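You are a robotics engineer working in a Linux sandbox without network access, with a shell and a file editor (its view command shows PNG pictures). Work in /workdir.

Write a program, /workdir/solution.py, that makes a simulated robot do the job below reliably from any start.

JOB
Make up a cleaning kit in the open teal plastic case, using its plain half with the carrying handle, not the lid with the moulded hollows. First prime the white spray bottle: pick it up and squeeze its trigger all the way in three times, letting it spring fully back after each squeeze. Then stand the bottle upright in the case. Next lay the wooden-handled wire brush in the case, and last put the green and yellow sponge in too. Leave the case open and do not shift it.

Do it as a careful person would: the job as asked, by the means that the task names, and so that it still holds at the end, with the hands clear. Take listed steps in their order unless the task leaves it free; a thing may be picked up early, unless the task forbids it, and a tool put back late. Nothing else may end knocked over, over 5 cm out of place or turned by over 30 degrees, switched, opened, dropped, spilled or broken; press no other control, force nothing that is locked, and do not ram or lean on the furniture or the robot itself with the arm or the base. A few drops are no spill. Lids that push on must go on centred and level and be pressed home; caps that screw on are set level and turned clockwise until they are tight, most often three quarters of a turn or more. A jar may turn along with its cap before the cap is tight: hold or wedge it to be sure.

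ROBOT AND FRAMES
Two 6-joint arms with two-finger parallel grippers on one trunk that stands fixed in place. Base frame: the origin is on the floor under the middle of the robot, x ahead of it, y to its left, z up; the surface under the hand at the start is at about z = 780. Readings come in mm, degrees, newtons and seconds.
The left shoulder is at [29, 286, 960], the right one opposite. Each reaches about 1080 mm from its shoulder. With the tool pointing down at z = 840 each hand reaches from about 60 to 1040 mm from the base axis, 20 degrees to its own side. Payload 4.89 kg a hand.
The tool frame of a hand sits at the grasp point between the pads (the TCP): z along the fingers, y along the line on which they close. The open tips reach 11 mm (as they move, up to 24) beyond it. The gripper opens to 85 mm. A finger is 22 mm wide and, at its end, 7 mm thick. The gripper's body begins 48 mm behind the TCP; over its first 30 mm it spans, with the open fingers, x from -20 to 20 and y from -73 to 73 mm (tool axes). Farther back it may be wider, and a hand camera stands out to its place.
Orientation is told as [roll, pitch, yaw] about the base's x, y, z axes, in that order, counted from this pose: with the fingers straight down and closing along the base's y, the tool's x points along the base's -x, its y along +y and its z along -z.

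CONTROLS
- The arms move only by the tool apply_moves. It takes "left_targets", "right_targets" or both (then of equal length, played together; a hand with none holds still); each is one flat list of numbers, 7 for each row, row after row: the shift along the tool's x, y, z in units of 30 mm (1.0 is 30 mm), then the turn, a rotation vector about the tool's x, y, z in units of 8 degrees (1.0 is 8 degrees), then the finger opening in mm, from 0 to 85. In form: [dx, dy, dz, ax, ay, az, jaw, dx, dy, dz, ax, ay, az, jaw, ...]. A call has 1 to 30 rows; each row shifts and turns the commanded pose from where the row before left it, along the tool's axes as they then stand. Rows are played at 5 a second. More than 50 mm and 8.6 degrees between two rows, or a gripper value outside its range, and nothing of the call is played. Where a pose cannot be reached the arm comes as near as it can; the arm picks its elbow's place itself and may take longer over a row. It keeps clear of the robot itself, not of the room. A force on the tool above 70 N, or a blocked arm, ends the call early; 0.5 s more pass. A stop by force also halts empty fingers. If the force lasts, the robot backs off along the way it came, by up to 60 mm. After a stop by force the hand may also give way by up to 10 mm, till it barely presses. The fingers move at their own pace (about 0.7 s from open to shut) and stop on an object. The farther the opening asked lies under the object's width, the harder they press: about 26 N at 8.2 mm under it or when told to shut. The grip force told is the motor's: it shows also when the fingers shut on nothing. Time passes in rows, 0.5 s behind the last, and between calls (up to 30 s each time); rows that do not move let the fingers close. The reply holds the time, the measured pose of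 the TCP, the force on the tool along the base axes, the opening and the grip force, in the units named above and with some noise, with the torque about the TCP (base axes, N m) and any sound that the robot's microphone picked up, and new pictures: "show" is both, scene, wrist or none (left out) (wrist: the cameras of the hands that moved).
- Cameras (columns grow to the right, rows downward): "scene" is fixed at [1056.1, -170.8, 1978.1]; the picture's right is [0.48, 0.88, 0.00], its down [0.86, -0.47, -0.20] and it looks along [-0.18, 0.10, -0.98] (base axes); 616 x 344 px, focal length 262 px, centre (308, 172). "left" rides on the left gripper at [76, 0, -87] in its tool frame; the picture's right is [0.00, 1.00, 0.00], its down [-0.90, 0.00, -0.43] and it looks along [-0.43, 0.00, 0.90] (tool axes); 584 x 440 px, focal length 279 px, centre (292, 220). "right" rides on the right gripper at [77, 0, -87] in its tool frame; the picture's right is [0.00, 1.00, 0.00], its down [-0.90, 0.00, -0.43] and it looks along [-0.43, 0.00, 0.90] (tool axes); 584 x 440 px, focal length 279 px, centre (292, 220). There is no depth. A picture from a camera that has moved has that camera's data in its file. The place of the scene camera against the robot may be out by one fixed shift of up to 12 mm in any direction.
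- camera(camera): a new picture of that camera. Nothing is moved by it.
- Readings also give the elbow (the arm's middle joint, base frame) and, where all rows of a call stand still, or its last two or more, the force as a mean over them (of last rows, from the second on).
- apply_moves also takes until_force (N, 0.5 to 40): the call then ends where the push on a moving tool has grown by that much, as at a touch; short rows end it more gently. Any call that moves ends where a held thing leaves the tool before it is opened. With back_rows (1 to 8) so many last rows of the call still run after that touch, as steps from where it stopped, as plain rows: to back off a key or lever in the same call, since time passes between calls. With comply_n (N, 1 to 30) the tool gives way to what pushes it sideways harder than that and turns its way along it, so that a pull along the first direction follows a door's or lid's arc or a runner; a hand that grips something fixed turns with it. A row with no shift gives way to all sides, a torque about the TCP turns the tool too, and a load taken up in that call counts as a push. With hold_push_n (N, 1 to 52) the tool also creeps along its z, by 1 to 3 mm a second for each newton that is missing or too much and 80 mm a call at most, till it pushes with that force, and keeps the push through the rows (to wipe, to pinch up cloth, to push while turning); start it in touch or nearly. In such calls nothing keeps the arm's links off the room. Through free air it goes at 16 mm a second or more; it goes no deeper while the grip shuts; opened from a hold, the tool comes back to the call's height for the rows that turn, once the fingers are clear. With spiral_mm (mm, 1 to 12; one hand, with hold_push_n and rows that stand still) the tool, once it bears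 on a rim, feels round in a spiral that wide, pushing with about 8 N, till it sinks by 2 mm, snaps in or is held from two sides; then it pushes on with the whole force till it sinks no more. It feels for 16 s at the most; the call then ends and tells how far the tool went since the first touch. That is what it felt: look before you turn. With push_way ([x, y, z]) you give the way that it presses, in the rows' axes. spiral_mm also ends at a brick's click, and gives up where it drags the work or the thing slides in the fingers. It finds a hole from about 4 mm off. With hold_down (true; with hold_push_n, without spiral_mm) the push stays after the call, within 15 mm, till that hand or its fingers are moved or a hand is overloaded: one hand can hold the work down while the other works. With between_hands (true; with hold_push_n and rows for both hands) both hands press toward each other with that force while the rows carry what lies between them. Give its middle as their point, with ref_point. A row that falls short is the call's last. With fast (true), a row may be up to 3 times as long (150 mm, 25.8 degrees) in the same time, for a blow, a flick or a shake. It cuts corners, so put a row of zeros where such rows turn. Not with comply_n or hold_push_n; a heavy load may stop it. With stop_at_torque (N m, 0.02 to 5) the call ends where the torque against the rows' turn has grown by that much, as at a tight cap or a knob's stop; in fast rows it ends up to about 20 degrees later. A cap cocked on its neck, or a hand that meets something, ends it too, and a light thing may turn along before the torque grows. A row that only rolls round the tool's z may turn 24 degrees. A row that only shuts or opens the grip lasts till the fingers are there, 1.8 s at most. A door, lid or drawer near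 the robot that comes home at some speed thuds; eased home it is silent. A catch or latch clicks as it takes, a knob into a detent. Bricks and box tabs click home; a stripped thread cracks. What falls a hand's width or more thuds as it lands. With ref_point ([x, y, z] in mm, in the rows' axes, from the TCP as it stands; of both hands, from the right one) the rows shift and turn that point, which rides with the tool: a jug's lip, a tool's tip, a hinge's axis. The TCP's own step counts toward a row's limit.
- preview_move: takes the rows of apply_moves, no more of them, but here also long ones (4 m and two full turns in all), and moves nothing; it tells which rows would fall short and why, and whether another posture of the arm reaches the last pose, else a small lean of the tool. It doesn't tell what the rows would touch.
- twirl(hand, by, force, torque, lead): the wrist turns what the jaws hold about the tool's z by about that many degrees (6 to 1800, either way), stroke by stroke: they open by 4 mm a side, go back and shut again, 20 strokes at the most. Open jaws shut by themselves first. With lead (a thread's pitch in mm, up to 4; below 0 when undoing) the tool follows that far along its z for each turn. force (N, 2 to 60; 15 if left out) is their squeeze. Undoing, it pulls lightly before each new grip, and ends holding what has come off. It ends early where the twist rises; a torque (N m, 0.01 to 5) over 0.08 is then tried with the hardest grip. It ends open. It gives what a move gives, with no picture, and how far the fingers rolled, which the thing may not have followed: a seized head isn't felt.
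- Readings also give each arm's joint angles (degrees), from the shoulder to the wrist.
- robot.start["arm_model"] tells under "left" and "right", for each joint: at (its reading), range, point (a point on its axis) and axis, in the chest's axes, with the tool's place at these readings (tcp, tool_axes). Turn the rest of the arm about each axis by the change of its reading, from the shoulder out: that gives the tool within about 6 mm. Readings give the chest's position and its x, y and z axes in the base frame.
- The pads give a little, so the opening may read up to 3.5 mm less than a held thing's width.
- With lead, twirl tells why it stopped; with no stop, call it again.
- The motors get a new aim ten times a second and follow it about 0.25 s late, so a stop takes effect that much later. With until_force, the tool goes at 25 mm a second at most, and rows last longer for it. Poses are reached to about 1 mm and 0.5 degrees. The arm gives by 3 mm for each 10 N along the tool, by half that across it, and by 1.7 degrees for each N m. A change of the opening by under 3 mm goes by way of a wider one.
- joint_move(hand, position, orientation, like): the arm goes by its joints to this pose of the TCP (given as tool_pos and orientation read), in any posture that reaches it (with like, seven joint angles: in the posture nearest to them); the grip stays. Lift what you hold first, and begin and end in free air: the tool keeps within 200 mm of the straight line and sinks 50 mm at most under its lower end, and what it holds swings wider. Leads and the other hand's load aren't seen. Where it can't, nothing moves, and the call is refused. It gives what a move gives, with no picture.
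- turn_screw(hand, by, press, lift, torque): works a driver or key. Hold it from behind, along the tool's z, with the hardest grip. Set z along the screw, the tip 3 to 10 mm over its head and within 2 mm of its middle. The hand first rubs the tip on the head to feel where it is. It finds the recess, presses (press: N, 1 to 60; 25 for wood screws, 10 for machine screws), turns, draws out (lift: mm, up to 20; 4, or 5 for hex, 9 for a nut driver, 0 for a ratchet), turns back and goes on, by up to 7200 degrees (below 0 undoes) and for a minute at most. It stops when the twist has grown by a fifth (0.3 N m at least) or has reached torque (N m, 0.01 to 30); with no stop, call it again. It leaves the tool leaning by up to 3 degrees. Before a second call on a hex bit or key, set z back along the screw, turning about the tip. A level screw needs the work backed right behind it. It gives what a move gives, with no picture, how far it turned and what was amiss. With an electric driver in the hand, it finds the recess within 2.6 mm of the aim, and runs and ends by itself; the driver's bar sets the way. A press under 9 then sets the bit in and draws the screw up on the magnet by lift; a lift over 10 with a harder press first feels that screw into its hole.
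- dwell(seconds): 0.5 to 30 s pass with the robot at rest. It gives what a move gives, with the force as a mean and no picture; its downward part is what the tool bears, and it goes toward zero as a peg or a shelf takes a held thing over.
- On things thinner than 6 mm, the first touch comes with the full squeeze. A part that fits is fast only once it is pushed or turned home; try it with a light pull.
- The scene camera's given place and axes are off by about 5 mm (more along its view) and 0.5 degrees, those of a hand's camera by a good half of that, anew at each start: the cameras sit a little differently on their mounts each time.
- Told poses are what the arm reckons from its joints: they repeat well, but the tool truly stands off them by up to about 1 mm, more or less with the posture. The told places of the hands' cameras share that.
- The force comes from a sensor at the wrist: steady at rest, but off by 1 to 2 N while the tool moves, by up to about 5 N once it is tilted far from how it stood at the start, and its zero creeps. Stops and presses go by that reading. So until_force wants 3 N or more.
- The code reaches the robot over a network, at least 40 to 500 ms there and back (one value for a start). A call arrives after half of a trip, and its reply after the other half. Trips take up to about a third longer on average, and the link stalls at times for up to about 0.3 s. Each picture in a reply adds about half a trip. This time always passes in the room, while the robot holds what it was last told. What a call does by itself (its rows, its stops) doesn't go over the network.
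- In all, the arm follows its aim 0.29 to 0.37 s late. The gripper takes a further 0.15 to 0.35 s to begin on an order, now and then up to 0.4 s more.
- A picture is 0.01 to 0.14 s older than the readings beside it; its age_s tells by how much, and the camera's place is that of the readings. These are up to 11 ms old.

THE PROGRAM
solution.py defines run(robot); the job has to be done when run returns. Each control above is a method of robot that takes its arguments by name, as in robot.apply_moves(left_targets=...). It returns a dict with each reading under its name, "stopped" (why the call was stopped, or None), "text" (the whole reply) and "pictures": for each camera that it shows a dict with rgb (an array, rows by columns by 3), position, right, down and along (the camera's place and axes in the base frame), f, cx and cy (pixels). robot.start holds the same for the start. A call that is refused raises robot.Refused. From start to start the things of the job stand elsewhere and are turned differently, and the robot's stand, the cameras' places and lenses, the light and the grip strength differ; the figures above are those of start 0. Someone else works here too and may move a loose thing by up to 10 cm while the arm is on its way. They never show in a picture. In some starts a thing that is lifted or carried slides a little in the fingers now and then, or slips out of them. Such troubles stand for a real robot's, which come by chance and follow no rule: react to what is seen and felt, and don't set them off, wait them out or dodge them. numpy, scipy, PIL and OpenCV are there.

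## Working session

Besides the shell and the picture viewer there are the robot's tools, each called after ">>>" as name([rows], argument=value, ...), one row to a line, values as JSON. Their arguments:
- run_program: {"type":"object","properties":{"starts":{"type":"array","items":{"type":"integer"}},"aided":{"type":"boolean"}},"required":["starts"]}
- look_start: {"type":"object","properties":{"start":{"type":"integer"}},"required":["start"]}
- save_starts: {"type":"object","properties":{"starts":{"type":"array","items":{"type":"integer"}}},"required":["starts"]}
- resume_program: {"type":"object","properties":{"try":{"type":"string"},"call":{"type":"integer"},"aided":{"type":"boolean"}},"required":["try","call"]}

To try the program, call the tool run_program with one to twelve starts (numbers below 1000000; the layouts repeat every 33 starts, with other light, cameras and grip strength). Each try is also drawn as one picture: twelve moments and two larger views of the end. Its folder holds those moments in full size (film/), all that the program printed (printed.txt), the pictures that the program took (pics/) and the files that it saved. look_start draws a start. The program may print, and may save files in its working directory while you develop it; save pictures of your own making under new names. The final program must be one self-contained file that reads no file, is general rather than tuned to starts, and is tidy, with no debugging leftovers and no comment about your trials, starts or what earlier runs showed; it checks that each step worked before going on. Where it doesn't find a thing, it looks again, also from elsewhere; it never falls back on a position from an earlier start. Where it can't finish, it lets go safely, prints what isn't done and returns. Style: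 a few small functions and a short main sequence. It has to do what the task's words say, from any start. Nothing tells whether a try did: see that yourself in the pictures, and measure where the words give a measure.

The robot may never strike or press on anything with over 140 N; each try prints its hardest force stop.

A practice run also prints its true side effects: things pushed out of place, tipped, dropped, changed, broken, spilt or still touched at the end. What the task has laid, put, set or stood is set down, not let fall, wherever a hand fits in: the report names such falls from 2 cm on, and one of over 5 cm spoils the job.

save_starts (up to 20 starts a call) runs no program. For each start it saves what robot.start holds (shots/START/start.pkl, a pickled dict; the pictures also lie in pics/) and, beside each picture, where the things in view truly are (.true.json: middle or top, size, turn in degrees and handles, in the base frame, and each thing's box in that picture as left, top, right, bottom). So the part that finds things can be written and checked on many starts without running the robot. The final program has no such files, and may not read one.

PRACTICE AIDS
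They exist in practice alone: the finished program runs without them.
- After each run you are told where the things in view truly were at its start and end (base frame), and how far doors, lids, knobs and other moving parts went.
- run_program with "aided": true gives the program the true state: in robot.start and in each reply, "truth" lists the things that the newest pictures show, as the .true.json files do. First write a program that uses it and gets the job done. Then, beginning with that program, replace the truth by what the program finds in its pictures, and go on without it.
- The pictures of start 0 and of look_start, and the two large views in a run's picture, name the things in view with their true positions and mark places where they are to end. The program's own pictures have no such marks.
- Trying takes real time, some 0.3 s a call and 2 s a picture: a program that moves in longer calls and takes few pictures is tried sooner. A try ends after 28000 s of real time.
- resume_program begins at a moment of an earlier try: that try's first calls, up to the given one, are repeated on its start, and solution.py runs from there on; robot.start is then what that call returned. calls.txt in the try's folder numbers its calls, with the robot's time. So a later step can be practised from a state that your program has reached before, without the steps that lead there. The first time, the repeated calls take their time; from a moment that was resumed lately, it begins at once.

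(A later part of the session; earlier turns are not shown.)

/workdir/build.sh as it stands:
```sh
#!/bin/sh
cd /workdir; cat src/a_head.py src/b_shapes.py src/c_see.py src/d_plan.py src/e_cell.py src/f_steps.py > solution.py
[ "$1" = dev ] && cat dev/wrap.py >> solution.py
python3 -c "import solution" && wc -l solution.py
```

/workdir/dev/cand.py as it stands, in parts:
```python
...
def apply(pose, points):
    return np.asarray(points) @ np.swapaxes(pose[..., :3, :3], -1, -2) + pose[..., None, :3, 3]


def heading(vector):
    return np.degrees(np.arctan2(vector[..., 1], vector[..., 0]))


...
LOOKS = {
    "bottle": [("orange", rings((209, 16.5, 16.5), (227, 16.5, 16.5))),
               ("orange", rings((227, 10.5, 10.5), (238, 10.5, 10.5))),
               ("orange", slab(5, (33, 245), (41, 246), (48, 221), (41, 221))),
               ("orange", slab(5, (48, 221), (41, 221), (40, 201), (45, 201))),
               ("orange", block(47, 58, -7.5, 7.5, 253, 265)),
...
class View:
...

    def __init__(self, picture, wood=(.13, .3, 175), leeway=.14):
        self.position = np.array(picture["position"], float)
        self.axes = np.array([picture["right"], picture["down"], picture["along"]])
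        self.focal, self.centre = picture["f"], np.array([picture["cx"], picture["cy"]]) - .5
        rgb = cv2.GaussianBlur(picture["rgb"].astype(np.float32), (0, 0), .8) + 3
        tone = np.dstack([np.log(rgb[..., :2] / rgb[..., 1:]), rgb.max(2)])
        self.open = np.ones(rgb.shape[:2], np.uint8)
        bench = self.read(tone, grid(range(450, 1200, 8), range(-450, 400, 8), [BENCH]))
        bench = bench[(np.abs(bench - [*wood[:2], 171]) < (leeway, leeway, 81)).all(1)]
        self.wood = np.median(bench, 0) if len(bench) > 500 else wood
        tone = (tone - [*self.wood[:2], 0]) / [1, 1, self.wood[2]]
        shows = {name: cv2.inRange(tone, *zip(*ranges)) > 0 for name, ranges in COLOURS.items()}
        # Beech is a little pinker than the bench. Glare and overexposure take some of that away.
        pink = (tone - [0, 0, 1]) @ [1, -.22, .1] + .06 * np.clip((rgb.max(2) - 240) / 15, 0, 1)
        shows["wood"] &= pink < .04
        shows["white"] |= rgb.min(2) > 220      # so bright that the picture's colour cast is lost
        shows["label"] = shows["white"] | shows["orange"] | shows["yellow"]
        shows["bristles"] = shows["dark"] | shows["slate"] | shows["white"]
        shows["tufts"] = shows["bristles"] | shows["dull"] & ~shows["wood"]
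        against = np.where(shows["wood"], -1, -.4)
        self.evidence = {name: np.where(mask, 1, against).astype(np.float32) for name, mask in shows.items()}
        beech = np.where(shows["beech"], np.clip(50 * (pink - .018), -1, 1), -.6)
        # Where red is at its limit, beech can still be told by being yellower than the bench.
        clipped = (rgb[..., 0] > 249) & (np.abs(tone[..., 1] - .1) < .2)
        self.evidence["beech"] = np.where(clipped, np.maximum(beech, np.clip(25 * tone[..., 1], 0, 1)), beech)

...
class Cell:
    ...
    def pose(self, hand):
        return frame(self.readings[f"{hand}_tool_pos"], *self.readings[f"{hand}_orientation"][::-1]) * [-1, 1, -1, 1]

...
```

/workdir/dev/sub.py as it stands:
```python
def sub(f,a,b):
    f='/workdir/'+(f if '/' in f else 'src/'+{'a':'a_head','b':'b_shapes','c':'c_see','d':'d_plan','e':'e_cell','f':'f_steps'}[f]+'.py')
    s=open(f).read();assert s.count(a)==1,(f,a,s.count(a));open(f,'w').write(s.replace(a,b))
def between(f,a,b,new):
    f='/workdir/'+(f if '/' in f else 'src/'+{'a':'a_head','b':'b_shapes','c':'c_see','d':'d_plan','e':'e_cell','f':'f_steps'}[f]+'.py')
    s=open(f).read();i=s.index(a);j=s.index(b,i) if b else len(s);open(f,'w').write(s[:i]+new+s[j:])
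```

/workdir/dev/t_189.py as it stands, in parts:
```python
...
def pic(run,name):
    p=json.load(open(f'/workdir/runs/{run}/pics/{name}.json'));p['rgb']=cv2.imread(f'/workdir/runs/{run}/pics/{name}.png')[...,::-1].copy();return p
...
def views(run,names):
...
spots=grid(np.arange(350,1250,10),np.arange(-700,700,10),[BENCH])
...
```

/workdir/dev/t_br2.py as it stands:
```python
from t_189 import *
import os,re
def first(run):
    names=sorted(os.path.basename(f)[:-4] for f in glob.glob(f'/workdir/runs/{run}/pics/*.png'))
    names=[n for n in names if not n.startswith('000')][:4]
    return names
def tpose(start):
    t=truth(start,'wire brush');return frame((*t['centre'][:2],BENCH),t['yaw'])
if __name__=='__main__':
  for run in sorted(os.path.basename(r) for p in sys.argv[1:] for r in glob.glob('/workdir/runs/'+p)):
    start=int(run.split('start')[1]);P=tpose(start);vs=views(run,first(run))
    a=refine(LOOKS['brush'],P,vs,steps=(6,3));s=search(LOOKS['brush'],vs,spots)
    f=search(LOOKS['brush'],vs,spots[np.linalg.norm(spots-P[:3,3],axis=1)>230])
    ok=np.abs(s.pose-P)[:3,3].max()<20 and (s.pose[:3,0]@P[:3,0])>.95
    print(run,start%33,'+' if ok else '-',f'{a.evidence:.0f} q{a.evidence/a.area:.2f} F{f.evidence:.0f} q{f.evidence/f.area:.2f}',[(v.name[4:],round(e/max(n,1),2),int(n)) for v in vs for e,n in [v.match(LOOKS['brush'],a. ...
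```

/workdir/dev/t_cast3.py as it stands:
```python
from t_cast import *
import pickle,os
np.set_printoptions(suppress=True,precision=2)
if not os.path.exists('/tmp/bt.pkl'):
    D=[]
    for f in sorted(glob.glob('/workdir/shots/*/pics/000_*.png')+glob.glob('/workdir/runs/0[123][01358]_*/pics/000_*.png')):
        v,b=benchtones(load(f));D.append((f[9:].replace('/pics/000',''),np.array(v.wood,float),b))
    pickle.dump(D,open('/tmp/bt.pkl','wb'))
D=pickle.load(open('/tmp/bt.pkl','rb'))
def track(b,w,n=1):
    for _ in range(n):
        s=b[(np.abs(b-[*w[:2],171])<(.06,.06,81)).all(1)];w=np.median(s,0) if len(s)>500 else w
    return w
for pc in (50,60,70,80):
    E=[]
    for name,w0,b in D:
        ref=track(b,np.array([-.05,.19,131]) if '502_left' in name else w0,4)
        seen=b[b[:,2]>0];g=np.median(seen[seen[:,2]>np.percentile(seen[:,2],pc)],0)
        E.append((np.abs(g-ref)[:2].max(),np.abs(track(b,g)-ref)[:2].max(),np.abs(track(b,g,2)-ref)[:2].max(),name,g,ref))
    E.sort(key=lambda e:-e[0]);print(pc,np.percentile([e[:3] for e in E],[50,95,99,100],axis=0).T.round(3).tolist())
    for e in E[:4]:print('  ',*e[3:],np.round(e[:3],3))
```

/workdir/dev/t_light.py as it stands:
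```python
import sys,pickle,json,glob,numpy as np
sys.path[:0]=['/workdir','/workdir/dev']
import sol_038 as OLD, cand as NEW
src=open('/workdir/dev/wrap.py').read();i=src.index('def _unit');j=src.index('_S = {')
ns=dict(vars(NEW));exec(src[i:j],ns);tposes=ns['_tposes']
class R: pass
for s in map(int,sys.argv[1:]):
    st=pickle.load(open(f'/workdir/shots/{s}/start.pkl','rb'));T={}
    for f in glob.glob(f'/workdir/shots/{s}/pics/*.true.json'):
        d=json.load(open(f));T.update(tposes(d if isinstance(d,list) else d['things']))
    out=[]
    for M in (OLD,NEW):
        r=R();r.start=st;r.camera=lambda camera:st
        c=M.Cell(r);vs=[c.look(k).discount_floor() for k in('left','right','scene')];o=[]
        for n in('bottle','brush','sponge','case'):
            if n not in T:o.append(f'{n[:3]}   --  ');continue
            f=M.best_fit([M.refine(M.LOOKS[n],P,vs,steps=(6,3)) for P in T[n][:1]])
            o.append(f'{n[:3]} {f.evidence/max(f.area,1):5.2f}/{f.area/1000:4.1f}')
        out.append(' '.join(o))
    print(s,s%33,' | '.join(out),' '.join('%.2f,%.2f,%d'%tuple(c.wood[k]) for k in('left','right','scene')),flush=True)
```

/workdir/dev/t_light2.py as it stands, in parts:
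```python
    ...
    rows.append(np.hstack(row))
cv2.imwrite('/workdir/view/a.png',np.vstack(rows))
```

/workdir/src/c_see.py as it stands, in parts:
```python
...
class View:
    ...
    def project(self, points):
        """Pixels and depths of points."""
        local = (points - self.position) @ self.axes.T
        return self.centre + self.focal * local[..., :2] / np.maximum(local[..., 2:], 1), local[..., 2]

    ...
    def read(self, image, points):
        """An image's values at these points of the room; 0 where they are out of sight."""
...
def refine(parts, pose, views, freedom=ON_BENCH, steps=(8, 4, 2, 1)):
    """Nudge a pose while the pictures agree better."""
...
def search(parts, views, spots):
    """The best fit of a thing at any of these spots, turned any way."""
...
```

```bash
cd /workdir/dev; python3 - <<'E'
s=open('t_cast3.py').read()
s=s.replace("seen=b[b[:,2]>0]","seen=b[(np.abs(b-[.13,.3,171])<(.27,.25,81)).all(1)]").replace("(50,60,70,80)","(0,30,50,70,85)")
open('t_cast3.py','w').write(s)
E
python3 t_cast3.py
```

```text
0 [[0.004, 0.013, 0.02, 0.027], [0.0, 0.002, 0.003, 0.005], [0.0, 0.0, 0.001, 0.002]]
   shots/512_scene.png [  0.11   0.26 182.91] [  0.13   0.29 229.5 ] [0.03 0.   0.  ]
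   shots/528_scene.png [  0.11   0.26 144.33] [  0.12   0.29 165.4 ] [0.03 0.   0.  ]
   runs/030_start168_right.png [  0.18   0.28 167.7 ] [  0.19   0.31 166.63] [0.02 0.   0.  ]
   shots/19_left.png [  0.19   0.26 180.04] [  0.2    0.28 214.05] [0.02 0.   0.  ]
30 [[0.006, 0.012, 0.017, 0.033], [0.0, 0.001, 0.003, 0.008], [0.0, 0.0, 0.0, 0.003]]
   runs/030_start168_right.png [  0.18   0.27 188.85] [  0.19   0.31 166.63] [0.03 0.01 0.  ]
   runs/015_start135_right.png [  0.14   0.24 180.02] [  0.15   0.27 163.16] [0.03 0.01 0.  ]
   runs/020_start135_right.png [  0.14   0.24 180.02] [  0.15   0.27 163.16] [0.03 0.01 0.  ]
   runs/031_start178_right.png [  0.1    0.25 174.21] [  0.11   0.27 159.6 ] [0.02 0.   0.  ]
50 [[0.011, 0.018, 0.024, 0.043], [0.001, 0.002, 0.005, 0.035], [0.0, 0.0, 0.001, 0.035]]
   runs/030_start168_right.png [  0.17   0.27 202.35] [  0.19   0.31 166.63] [0.04 0.01 0.  ]
   runs/015_start135_right.png [  0.14   0.23 196.95] [  0.15   0.27 163.16] [0.04 0.04 0.04]
   runs/020_start135_right.png [  0.14   0.23 196.95] [  0.15   0.27 163.16] [0.04 0.04 0.04]
   shots/564_right.png [  0.08   0.23 164.16] [  0.09   0.26 142.52] [0.03 0.   0.  ]
70 [[0.02, 0.03, 0.037, 0.052], [0.002, 0.005, 0.01, 0.037], [0.0, 0.0, 0.001, 0.037]]
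   shots/564_right.png [  0.08   0.21 175.03] [  0.09   0.26 142.52] [0.05 0.01 0.  ]
   runs/030_start168_right.png [  0.17   0.26 221.96] [  0.19   0.31 166.63] [0.05 0.02 0.  ]
   runs/038_start190_left.png [  0.13   0.22 199.94] [  0.15   0.27 164.62] [0.05 0.01 0.  ]
   shots/37_right.png [  0.15   0.31 195.66] [  0.17   0.35 161.89] [0.04 0.01 0.  ]
85 [[0.03, 0.045, 0.102, 0.168], [0.004, 0.011, 0.118, 0.178], [0.0, 0.001, 0.124, 0.179]]
   runs/038_start190_left.png [  0.07   0.1  211.56] [  0.15   0.27 164.62] [0.17 0.18 0.18]
   shots/508_left.png [  0.07   0.12 207.92] [  0.14   0.28 167.72] [0.17 0.17 0.17]
   runs/021_start149_left.png [  0.07   0.18 182.92] [  0.12   0.31 145.86] [0.12 0.13 0.13]
   shots/564_right.png [  0.07   0.14 185.17] [  0.09   0.26 142.52] [0.12 0.12 0.12]
```

```bash
cd /workdir/dev; python3 - <<'E'
from sub import *
sub('c','leeway=.14','leeway=.25')
E
cd ..; ./build.sh; cp solution.py dev/cand.py; diff solution.py dev/sol_038.py; cd dev; python3 t_light.py 502 558 512; python3 t_cast.py | sed -n 1,14p
```

```text
1176 solution.py
151c151
<     def __init__(self, picture, wood=(.13, .3, 175), leeway=.25):
---
>     def __init__(self, picture, wood=(.13, .3, 175), leeway=.14):
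166d165
<         shows["white"] |= rgb.min(2) > 220      # so bright that the picture's colour cast is lost
172,175c171
<         beech = np.where(shows["beech"], np.clip(50 * (pink - .018), -1, 1), -.6)
<         # Where red is at its limit, beech can still be told by being yellower than the bench.
<         clipped = (rgb[..., 0] > 249) & (np.abs(tone[..., 1] - .1) < .2)
<         self.evidence["beech"] = np.where(clipped, np.maximum(beech, np.clip(25 * tone[..., 1], 0, 1)), beech)
---
>         self.evidence["beech"] = np.where(shows["beech"], np.clip(50 * (pink - .018), -1, 1), -.6)
502 7 bot -0.00/10.6 bru -0.22/ 9.6 spo  0.85/ 5.5 cas  0.68/45.2 | bot  0.56/10.4 bru  0.88/ 9.9 spo  0.92/ 5.5 cas  0.70/45.0 -0.05,0.19,130 0.13,0.29,150 0.12,0.29,167
558 30 bot  0.41/ 7.4 bru  0.93/ 6.4 spo  0.94/ 6.0 cas  0.82/71.6 | bot  0.41/ 7.4 bru  0.94/ 6.4 spo  0.94/ 6.0 cas  0.82/71.6 0.07,0.15,169 0.04,0.14,164 0.11,0.17,170
512 17 bot  0.13/ 7.5 bru  0.29/ 4.2 spo  0.49/ 6.1 cas  0.91/138.4 | bot  0.13/ 7.5 bru  0.58/ 4.2 spo  0.49/ 6.1 cas  0.91/138.4 0.14,0.26,208 0.14,0.28,206 0.13,0.28,231
594
[[-5.0000e-02  1.4000e-01  1.1162e+02]
 [ 5.0000e-02  1.6000e-01  1.3858e+02]
 [ 7.0000e-02  1.9000e-01  1.4917e+02]
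 [ 1.2000e-01  2.6000e-01  1.7619e+02]
 [ 1.7000e-01  3.1000e-01  2.1116e+02]
 [ 2.0000e-01  3.3000e-01  2.2313e+02]
 [ 2.6000e-01  3.7000e-01  2.3081e+02]]
shots/512_scene.png [1.1000e-01 2.6000e-01 1.8291e+02] [9.0000e-02 1.8000e-01 1.5724e+02] (np.int64(1170), 7760)
shots/528_scene.png [1.1000e-01 2.6000e-01 1.4434e+02] [1.2000e-01 2.9000e-01 1.6545e+02] (np.int64(3137), 7694)
runs/030_start168_right.png [  0.18   0.28 167.43] [  0.19   0.31 166.35] (np.int64(783), 4299)
shots/19_left.png [  0.19   0.26 180.08] [2.0000e-01 2.8000e-01 2.1373e+02] (np.int64(3362), 7504)
shots/501_left.png [1.4000e-01 2.7000e-01 1.5409e+02] [1.50e-01 2.90e-01 1.59e+02] (np.int64(2786), 5289)
runs/020_start135_right.png [1.4000e-01 2.5000e-01 1.6143e+02] [1.5000e-01 2.7000e-01 1.6316e+02] (np.int64(564), 3672)
```

>>> run_program(starts=[502,512,515,558,717,189])

```text
start 502: the program ran to its end; ended at 283 s after 105 calls; force stops 0; side effects: none; picture: runs/042_start502/film.png
truly, at the start (base frame, mm): spray bottle middle [874.0, 59.0, 915.0], turned 54.0 degrees; teal tool case top [930.0, -344.0, 788.0], turned -95.0 degrees; wire brush middle [496.0, 146.0, 800.0], turned -47.0 degrees; sponge middle [728.0, 134.0, 796.0]; tool case middle [895.0, -343.0, 816.0], turned -92.0 degrees; tester test key middle [849.0, 286.0, 852.0], slid to -0.0 (shut 0.0, open 2.0); steel surface plate middle [417.0, 35.0, 786.0], turned -45.0 degrees; tester run key middle [916.0, 220.0, 852.0], slid to -0.0 (shut 0.0, open 2.0)
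truly, at the end (base frame, mm): spray bottle middle [946.0, -426.0, 923.0], turned -167.0 degrees; spray bottle trigger middle [982.0, -418.0, 1013.0], turned to -0.0 degrees (shut 0.0, open 20.0); teal tool case top [930.0, -344.0, 788.0], turned -95.0 degrees; wire brush middle [873.0, -334.0, 808.0], turned -101.0 degrees; sponge middle [961.0, -308.0, 804.0]; tool case middle [895.0, -343.0, 816.0], turned -92.0 degrees
truly, parts that move: tester test key slides from 0 (shut) to 2 (open) mm: -0 at the start, -0 to -0 on the way, -0 at the end; tester run key slides from 0 (shut) to 2 (open) mm: -0 at the start, -0 to -0 on the way, -0 at the end; spray bottle trigger turns from 0 (shut) to 20 (open) degrees: -0 at the start, -0 to 20 on the way, -0 at the end; tool case lid turns from 0 (shut) to 175 (open) degrees: 175 at the start, 175 to 175 on the way, 175 at the end; inner tool case latch turns from 0 (shut) to 100 (open) degrees: 17 at the start, 17 to 17 on the way, 17 at the end; outer tool case latch turns from 0 (shut) to 100 (open) degrees: 17 at the start, 17 to 17 on the way, 17 at the end
The bottle is primed and the kit is packed.

start 512: the program ran to its end; ended at 371 s after 130 calls; force stops 0; side effects: none; picture: runs/042_start512/film.png
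truly, at the start (base frame, mm): spray bottle middle [1030.0, -2.0, 915.0], turned -62.0 degrees; teal tool case top [865.0, -276.0, 788.0], turned 51.0 degrees; wire brush middle [663.0, 273.0, 800.0], turned 180.0 degrees; sponge middle [764.0, 99.0, 796.0]; tool case middle [893.0, -297.0, 816.0], turned 54.0 degrees; inner tool case latch middle [632.0, 53.0, 894.0], turned to 17.0 degrees (shut 0.0, open 100.0); outer tool case latch middle [480.0, -153.0, 894.0], turned to 17.0 degrees (shut 0.0, open 100.0); tool case lid middle [676.0, -137.0, 816.0], turned to 175.0 degrees (shut 0.0, open 175.0); steel surface plate middle [453.0, 0.0, 786.0], turned -45.0 degrees; tester test key middle [884.0, 251.0, 852.0], slid to -0.0 (shut 0.0, open 2.0)
truly, at the end (base frame, mm): spray bottle middle [881.0, -213.0, 923.0], turned -125.0 degrees; spray bottle trigger middle [902.0, -183.0, 1013.0], turned to -0.0 degrees (shut 0.0, open 20.0); teal tool case top [865.0, -276.0, 788.0], turned 51.0 degrees; wire brush middle [890.0, -307.0, 808.0], turned -125.0 degrees; sponge middle [790.0, -321.0, 804.0]; tool case middle [893.0, -297.0, 816.0], turned 54.0 degrees; outer tool case latch middle [480.0, -153.0, 894.0], turned to 17.0 degrees (shut 0.0, open 100.0)
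truly, parts that move: inner tool case latch turns from 0 (shut) to 100 (open) degrees: 17 at the start, 17 to 17 on the way, 17 at the end; outer tool case latch turns from 0 (shut) to 100 (open) degrees: 17 at the start, 17 to 17 on the way, 17 at the end; tool case lid turns from 0 (shut) to 175 (open) degrees: 175 at the start, 175 to 175 on the way, 175 at the end; tester test key slides from 0 (shut) to 2 (open) mm: -0 at the start, -0 to -0 on the way, -0 at the end; spray bottle trigger turns from 0 (shut) to 20 (open) degrees: -0 at the start, -0 to 20 on the way, -0 at the end; tester run key slides from 0 (shut) to 2 (open) mm: -0 at the start, -0 to -0 on the way, -0 at the end
Setback: the fingers did not close properly on the brush.
The bottle is primed and the kit is packed.

start 515: the program ran to its end; ended at 332 s after 120 calls; force stops 0; side effects: none; picture: runs/042_start515/film.png
truly, at the start (base frame, mm): spray bottle middle [876.0, 41.0, 915.0], turned -22.0 degrees; spray bottle trigger middle [843.0, 56.0, 1005.0], turned to -0.0 degrees (shut 0.0, open 20.0); teal tool case top [962.0, -317.0, 788.0], turned -47.0 degrees; wire brush middle [683.0, 308.0, 800.0], turned -106.0 degrees; sponge middle [764.0, 99.0, 796.0]; tool case middle [938.0, -342.0, 816.0], turned -43.0 degrees; steel surface plate middle [453.0, 0.0, 786.0], turned -45.0 degrees
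truly, at the end (base frame, mm): spray bottle middle [917.0, -221.0, 923.0], turned -133.0 degrees; teal tool case top [962.0, -317.0, 788.0], turned -47.0 degrees; wire brush middle [925.0, -346.0, 808.0], turned -35.0 degrees; sponge middle [1009.0, -313.0, 804.0]; tool case middle [938.0, -342.0, 816.0], turned -43.0 degrees
truly, parts that move: spray bottle trigger turns from 0 (shut) to 20 (open) degrees: -0 at the start, -0 to 20 on the way, -0 at the end; tester run key slides from 0 (shut) to 2 (open) mm: -0 at the start, -0 to -0 on the way, -0 at the end; tester test key slides from 0 (shut) to 2 (open) mm: -0 at the start, -0 to -0 on the way, -0 at the end; outer tool case latch turns from 0 (shut) to 100 (open) degrees: 17 at the start, 17 to 17 on the way, 17 at the end; tool case lid turns from 0 (shut) to 175 (open) degrees: 175 at the start, 175 to 175 on the way, 175 at the end; inner tool case latch turns from 0 (shut) to 100 (open) degrees: 17 at the start, 17 to 17 on the way, 17 at the end
The bottle is primed and the kit is packed.

start 558: the program ran to its end; ended at 288 s after 107 calls; force stops 0; side effects: none; picture: runs/042_start558/film.png
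truly, at the start (base frame, mm): spray bottle middle [1008.0, 141.0, 915.0], turned 25.0 degrees; teal tool case top [882.0, -235.0, 788.0], turned -76.0 degrees; wire brush middle [595.0, 237.0, 800.0], turned -165.0 degrees; sponge middle [728.0, 134.0, 796.0]; tool case middle [849.0, -245.0, 816.0], turned -73.0 degrees; tester test key middle [849.0, 286.0, 852.0], slid to -0.0 (shut 0.0, open 2.0); tester run key middle [916.0, 220.0, 852.0], slid to -0.0 (shut 0.0, open 2.0); steel surface plate middle [417.0, 35.0, 786.0], turned -45.0 degrees
truly, at the end (base frame, mm): spray bottle middle [927.0, -304.0, 923.0], turned -163.0 degrees; spray bottle trigger middle [962.0, -293.0, 1013.0], turned to -0.0 degrees (shut 0.0, open 20.0); teal tool case top [882.0, -235.0, 788.0], turned -76.0 degrees; wire brush middle [831.0, -250.0, 808.0], turned -81.0 degrees; sponge middle [899.0, -167.0, 804.0]; tool case middle [849.0, -245.0, 816.0], turned -73.0 degrees
truly, parts that move: tester test key slides from 0 (shut) to 2 (open) mm: -0 at the start, -0 to -0 on the way, -0 at the end; tester run key slides from 0 (shut) to 2 (open) mm: -0 at the start, -0 to -0 on the way, -0 at the end; spray bottle trigger turns from 0 (shut) to 20 (open) degrees: -0 at the start, -0 to 20 on the way, -0 at the end; outer tool case latch turns from 0 (shut) to 100 (open) degrees: 17 at the start, 17 to 17.1 on the way, 17.1 at the end; grinder collet turns from 0 (shut) to 360 (open) degrees: 0 at the start, 0 to 0 on the way, 0 at the end; tool case lid turns from 0 (shut) to 175 (open) degrees: 175 at the start, 175 to 175 on the way, 175 at the end; grinder switch slides from 0 (shut) to 12 (open) mm: 0 at the start, 0 to 0 on the way, 0 at the end; inner tool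 case latch turns from 0 (shut) to 100 (open) degrees: 17 at the start, 17 to 17.1 on the way, 17.1 at the end
The bottle is primed and the kit is packed.

start 717: the program ran to its end; ended at 427 s after 151 calls; force stops 0; side effects: none; picture: runs/042_start717/film.png
truly, at the start (base frame, mm): spray bottle middle [708.0, 39.0, 915.0], turned 110.0 degrees; teal tool case top [986.0, -264.0, 788.0], turned -103.0 degrees; wire brush middle [770.0, 354.0, 800.0], turned 49.0 degrees; sponge middle [764.0, 170.0, 796.0]; tool case middle [951.0, -259.0, 816.0], turned -100.0 degrees; steel surface plate middle [453.0, 71.0, 786.0], turned -45.0 degrees
truly, at the end (base frame, mm): spray bottle middle [1019.0, -191.0, 923.0], turned -145.0 degrees; teal tool case top [986.0, -264.0, 788.0], turned -103.0 degrees; wire brush middle [931.0, -249.0, 808.0], turned 89.0 degrees; sponge middle [1012.0, -298.0, 804.0]; tool case middle [951.0, -259.0, 816.0], turned -100.0 degrees
truly, parts that move: spray bottle trigger turns from 0 (shut) to 20 (open) degrees: -0 at the start, -0 to 20 on the way, -0 at the end; tester run key slides from 0 (shut) to 2 (open) mm: -0 at the start, -0 to -0 on the way, -0 at the end; tester test key slides from 0 (shut) to 2 (open) mm: -0 at the start, -0 to -0 on the way, -0 at the end; tool case lid turns from 0 (shut) to 175 (open) degrees: 175 at the start, 175 to 175 on the way, 175 at the end; outer tool case latch turns from 0 (shut) to 100 (open) degrees: 17 at the start, 17 to 17 on the way, 17 at the end; inner tool case latch turns from 0 (shut) to 100 (open) degrees: 17 at the start, 17 to 17 on the way, 17 at the end; grinder switch slides from 0 (shut) to 12 (open) mm: 0 at the start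, 0 to 0 on the way, 0 at the end
Setback: the fingers did not close properly on the brush.
The bottle is primed and the kit is packed.

start 189: the program ran to its end; ended at 346 s after 115 calls; force stops 0; side effects: none; picture: runs/042_start189/film.png
truly, at the start (base frame, mm): spray bottle middle [708.0, 39.0, 915.0], turned 110.0 degrees; spray bottle trigger middle [721.0, 4.0, 1005.0], turned to -0.0 degrees (shut 0.0, open 20.0); teal tool case top [986.0, -264.0, 788.0], turned -103.0 degrees; wire brush middle [770.0, 354.0, 800.0], turned 49.0 degrees; sponge middle [764.0, 170.0, 796.0]; tool case middle [951.0, -259.0, 816.0], turned -100.0 degrees; tester test key middle [885.0, 322.0, 852.0], slid to -0.0 (shut 0.0, open 2.0); tester run key middle [951.0, 255.0, 852.0], slid to -0.0 (shut 0.0, open 2.0); steel surface plate middle [453.0, 71.0, 786.0], turned -45.0 degrees
truly, at the end (base frame, mm): spray bottle middle [1019.0, -187.0, 923.0], turned -145.0 degrees; spray bottle trigger middle [1049.0, -166.0, 1013.0], turned to -0.0 degrees (shut 0.0, open 20.0); teal tool case top [986.0, -264.0, 788.0], turned -103.0 degrees; wire brush middle [933.0, -268.0, 808.0], turned 89.0 degrees; sponge middle [1008.0, -298.0, 804.0]; tool case middle [951.0, -259.0, 816.0], turned -100.0 degrees
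truly, parts that move: spray bottle trigger turns from 0 (shut) to 20 (open) degrees: -0 at the start, -0 to 20 on the way, -0 at the end; tester test key slides from 0 (shut) to 2 (open) mm: -0 at the start, -0 to -0 on the way, -0 at the end; tester run key slides from 0 (shut) to 2 (open) mm: -0 at the start, -0 to -0 on the way, -0 at the end; tool case lid turns from 0 (shut) to 175 (open) degrees: 175 at the start, 175 to 175 on the way, 175 at the end; outer tool case latch turns from 0 (shut) to 100 (open) degrees: 17 at the start, 17 to 17 on the way, 17 at the end; inner tool case latch turns from 0 (shut) to 100 (open) degrees: 17 at the start, 17 to 17 on the way, 17 at the end
The bottle is primed and the kit is packed.
```

```bash
cd /workdir; for s in 512 717; do ls runs/042_start$s/pics | grep png | tr '\n' ' '; echo; done
```

```text
000_left.png 000_right.png 000_scene.png 004_left.png 005_right.png 006_scene.png 008_right.png 013_left.png 026_left.png 033_right.png 045_left.png 056_left.png 067_left.png 078_left.png 091_right.png 094_right.png 098_right.png 109_left.png 110_right.png 111_scene.png 113_right.png 116_left.png 119_left.png 123_right.png 136_right.png 139_right.png 143_right.png 155_right.png 158_right.png 
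000_left.png 000_right.png 000_scene.png 004_left.png 005_right.png 006_scene.png 008_right.png 013_left.png 014_right.png 015_scene.png 019_left.png 033_left.png 040_right.png 055_left.png 066_left.png 077_left.png 088_left.png 097_right.png 103_right.png 108_right.png 120_left.png 121_right.png 122_scene.png 124_right.png 128_left.png 130_left.png 134_left.png 145_left.png 150_right.png 162_right.png 165_right.png 169_right.png 181_right.png 184_right.png 
```

View /workdir/runs/042_start512/film.png

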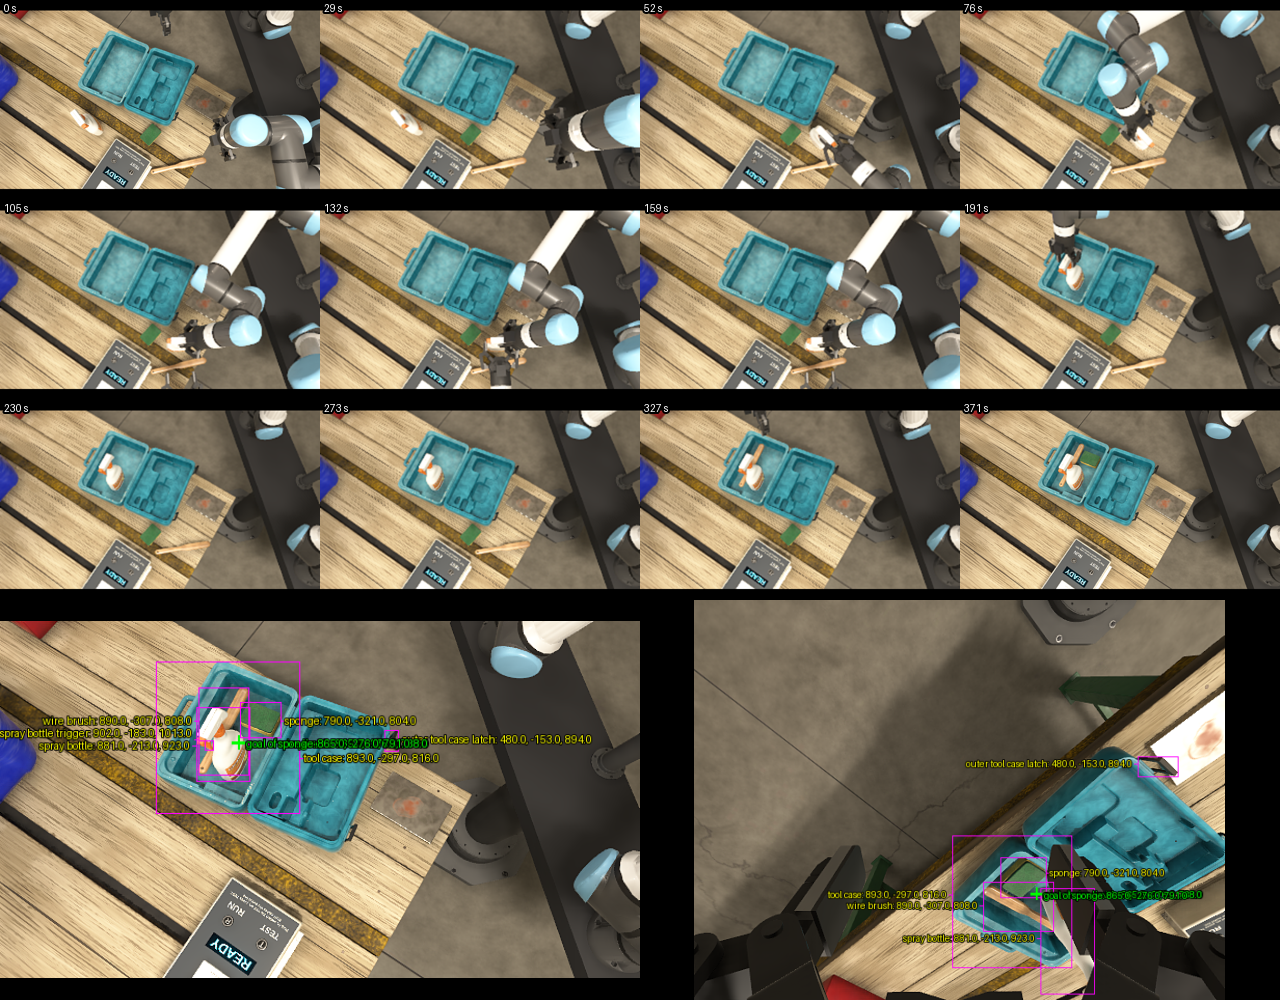

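```bash
cd /workdir/dev; cat > t_miss.py <<'E'
from t_189 import *
from t_br2 import tpose
ims=[]
for run,names in (('042_start512',['004_left','005_right','008_right','094_right','098_right','109_left','123_right']),('042_start717',['004_left','005_right','008_right','103_right','108_right','120_left','134_left'])):
    P=tpose(int(run[-3:]));vs=views(run,names)
    for v in vs[4:]:
        f=refine(LOOKS['brush'],P,[v]);s=search(LOOKS['brush'],[v],spots[np.linalg.norm(spots-P[:3,3],axis=1)<200])
        print(run,v.name,'start',P[:2,3],heading(P[:3,0]).round(),'refined',f.pose[:2,3].round(),heading(f.pose[:3,0]).round(),round(f.evidence/f.area,2),'search',s.pose[:2,3].round(),heading(s.pose[:3,0]).round(),round(s.evidence/s.area,2))
        im=v.pic['rgb'][...,::-1].copy()
        for col,pts in LOOKS['brush'][:2]:
            cv2.polylines(im,[cv2.convexHull(np.int32(v.project(apply(P,pts))[0]))],True,(255,0,255),1)
        cv2.putText(im,run[-3:]+' '+v.name,(5,20),0,.6,(0,255,255),2);ims.append(im)
cv2.imwrite('/workdir/view/a.png',np.vstack([np.hstack(ims[:3]),np.hstack(ims[3:])]))
E
python3 t_miss.py
```

```text
042_start512 098_right start [663. 273.] 180.0 refined [662. 273.] 180.0 0.94 search [663. 273.] 180.0 0.94
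042_start512 109_left start [663. 273.] 180.0 refined [645. 343.] 171.0 0.11 search [630. 203.] -8.0 0.43
042_start512 123_right start [663. 273.] 180.0 refined [627. 196.] 177.0 0.92 search [626. 196.] 176.0 0.92
042_start717 108_right start [770. 355.] 50.0 refined [769. 353.] 50.0 0.91 search [769. 353.] 50.0 0.91
042_start717 120_left start [770. 355.] 50.0 refined [685. 409.] 39.0 0.97 search [684. 406.] 40.0 0.95
042_start717 134_left start [770. 355.] 50.0 refined [687. 408.] 39.0 0.95 search [687. 409.] 40.0 0.93
```

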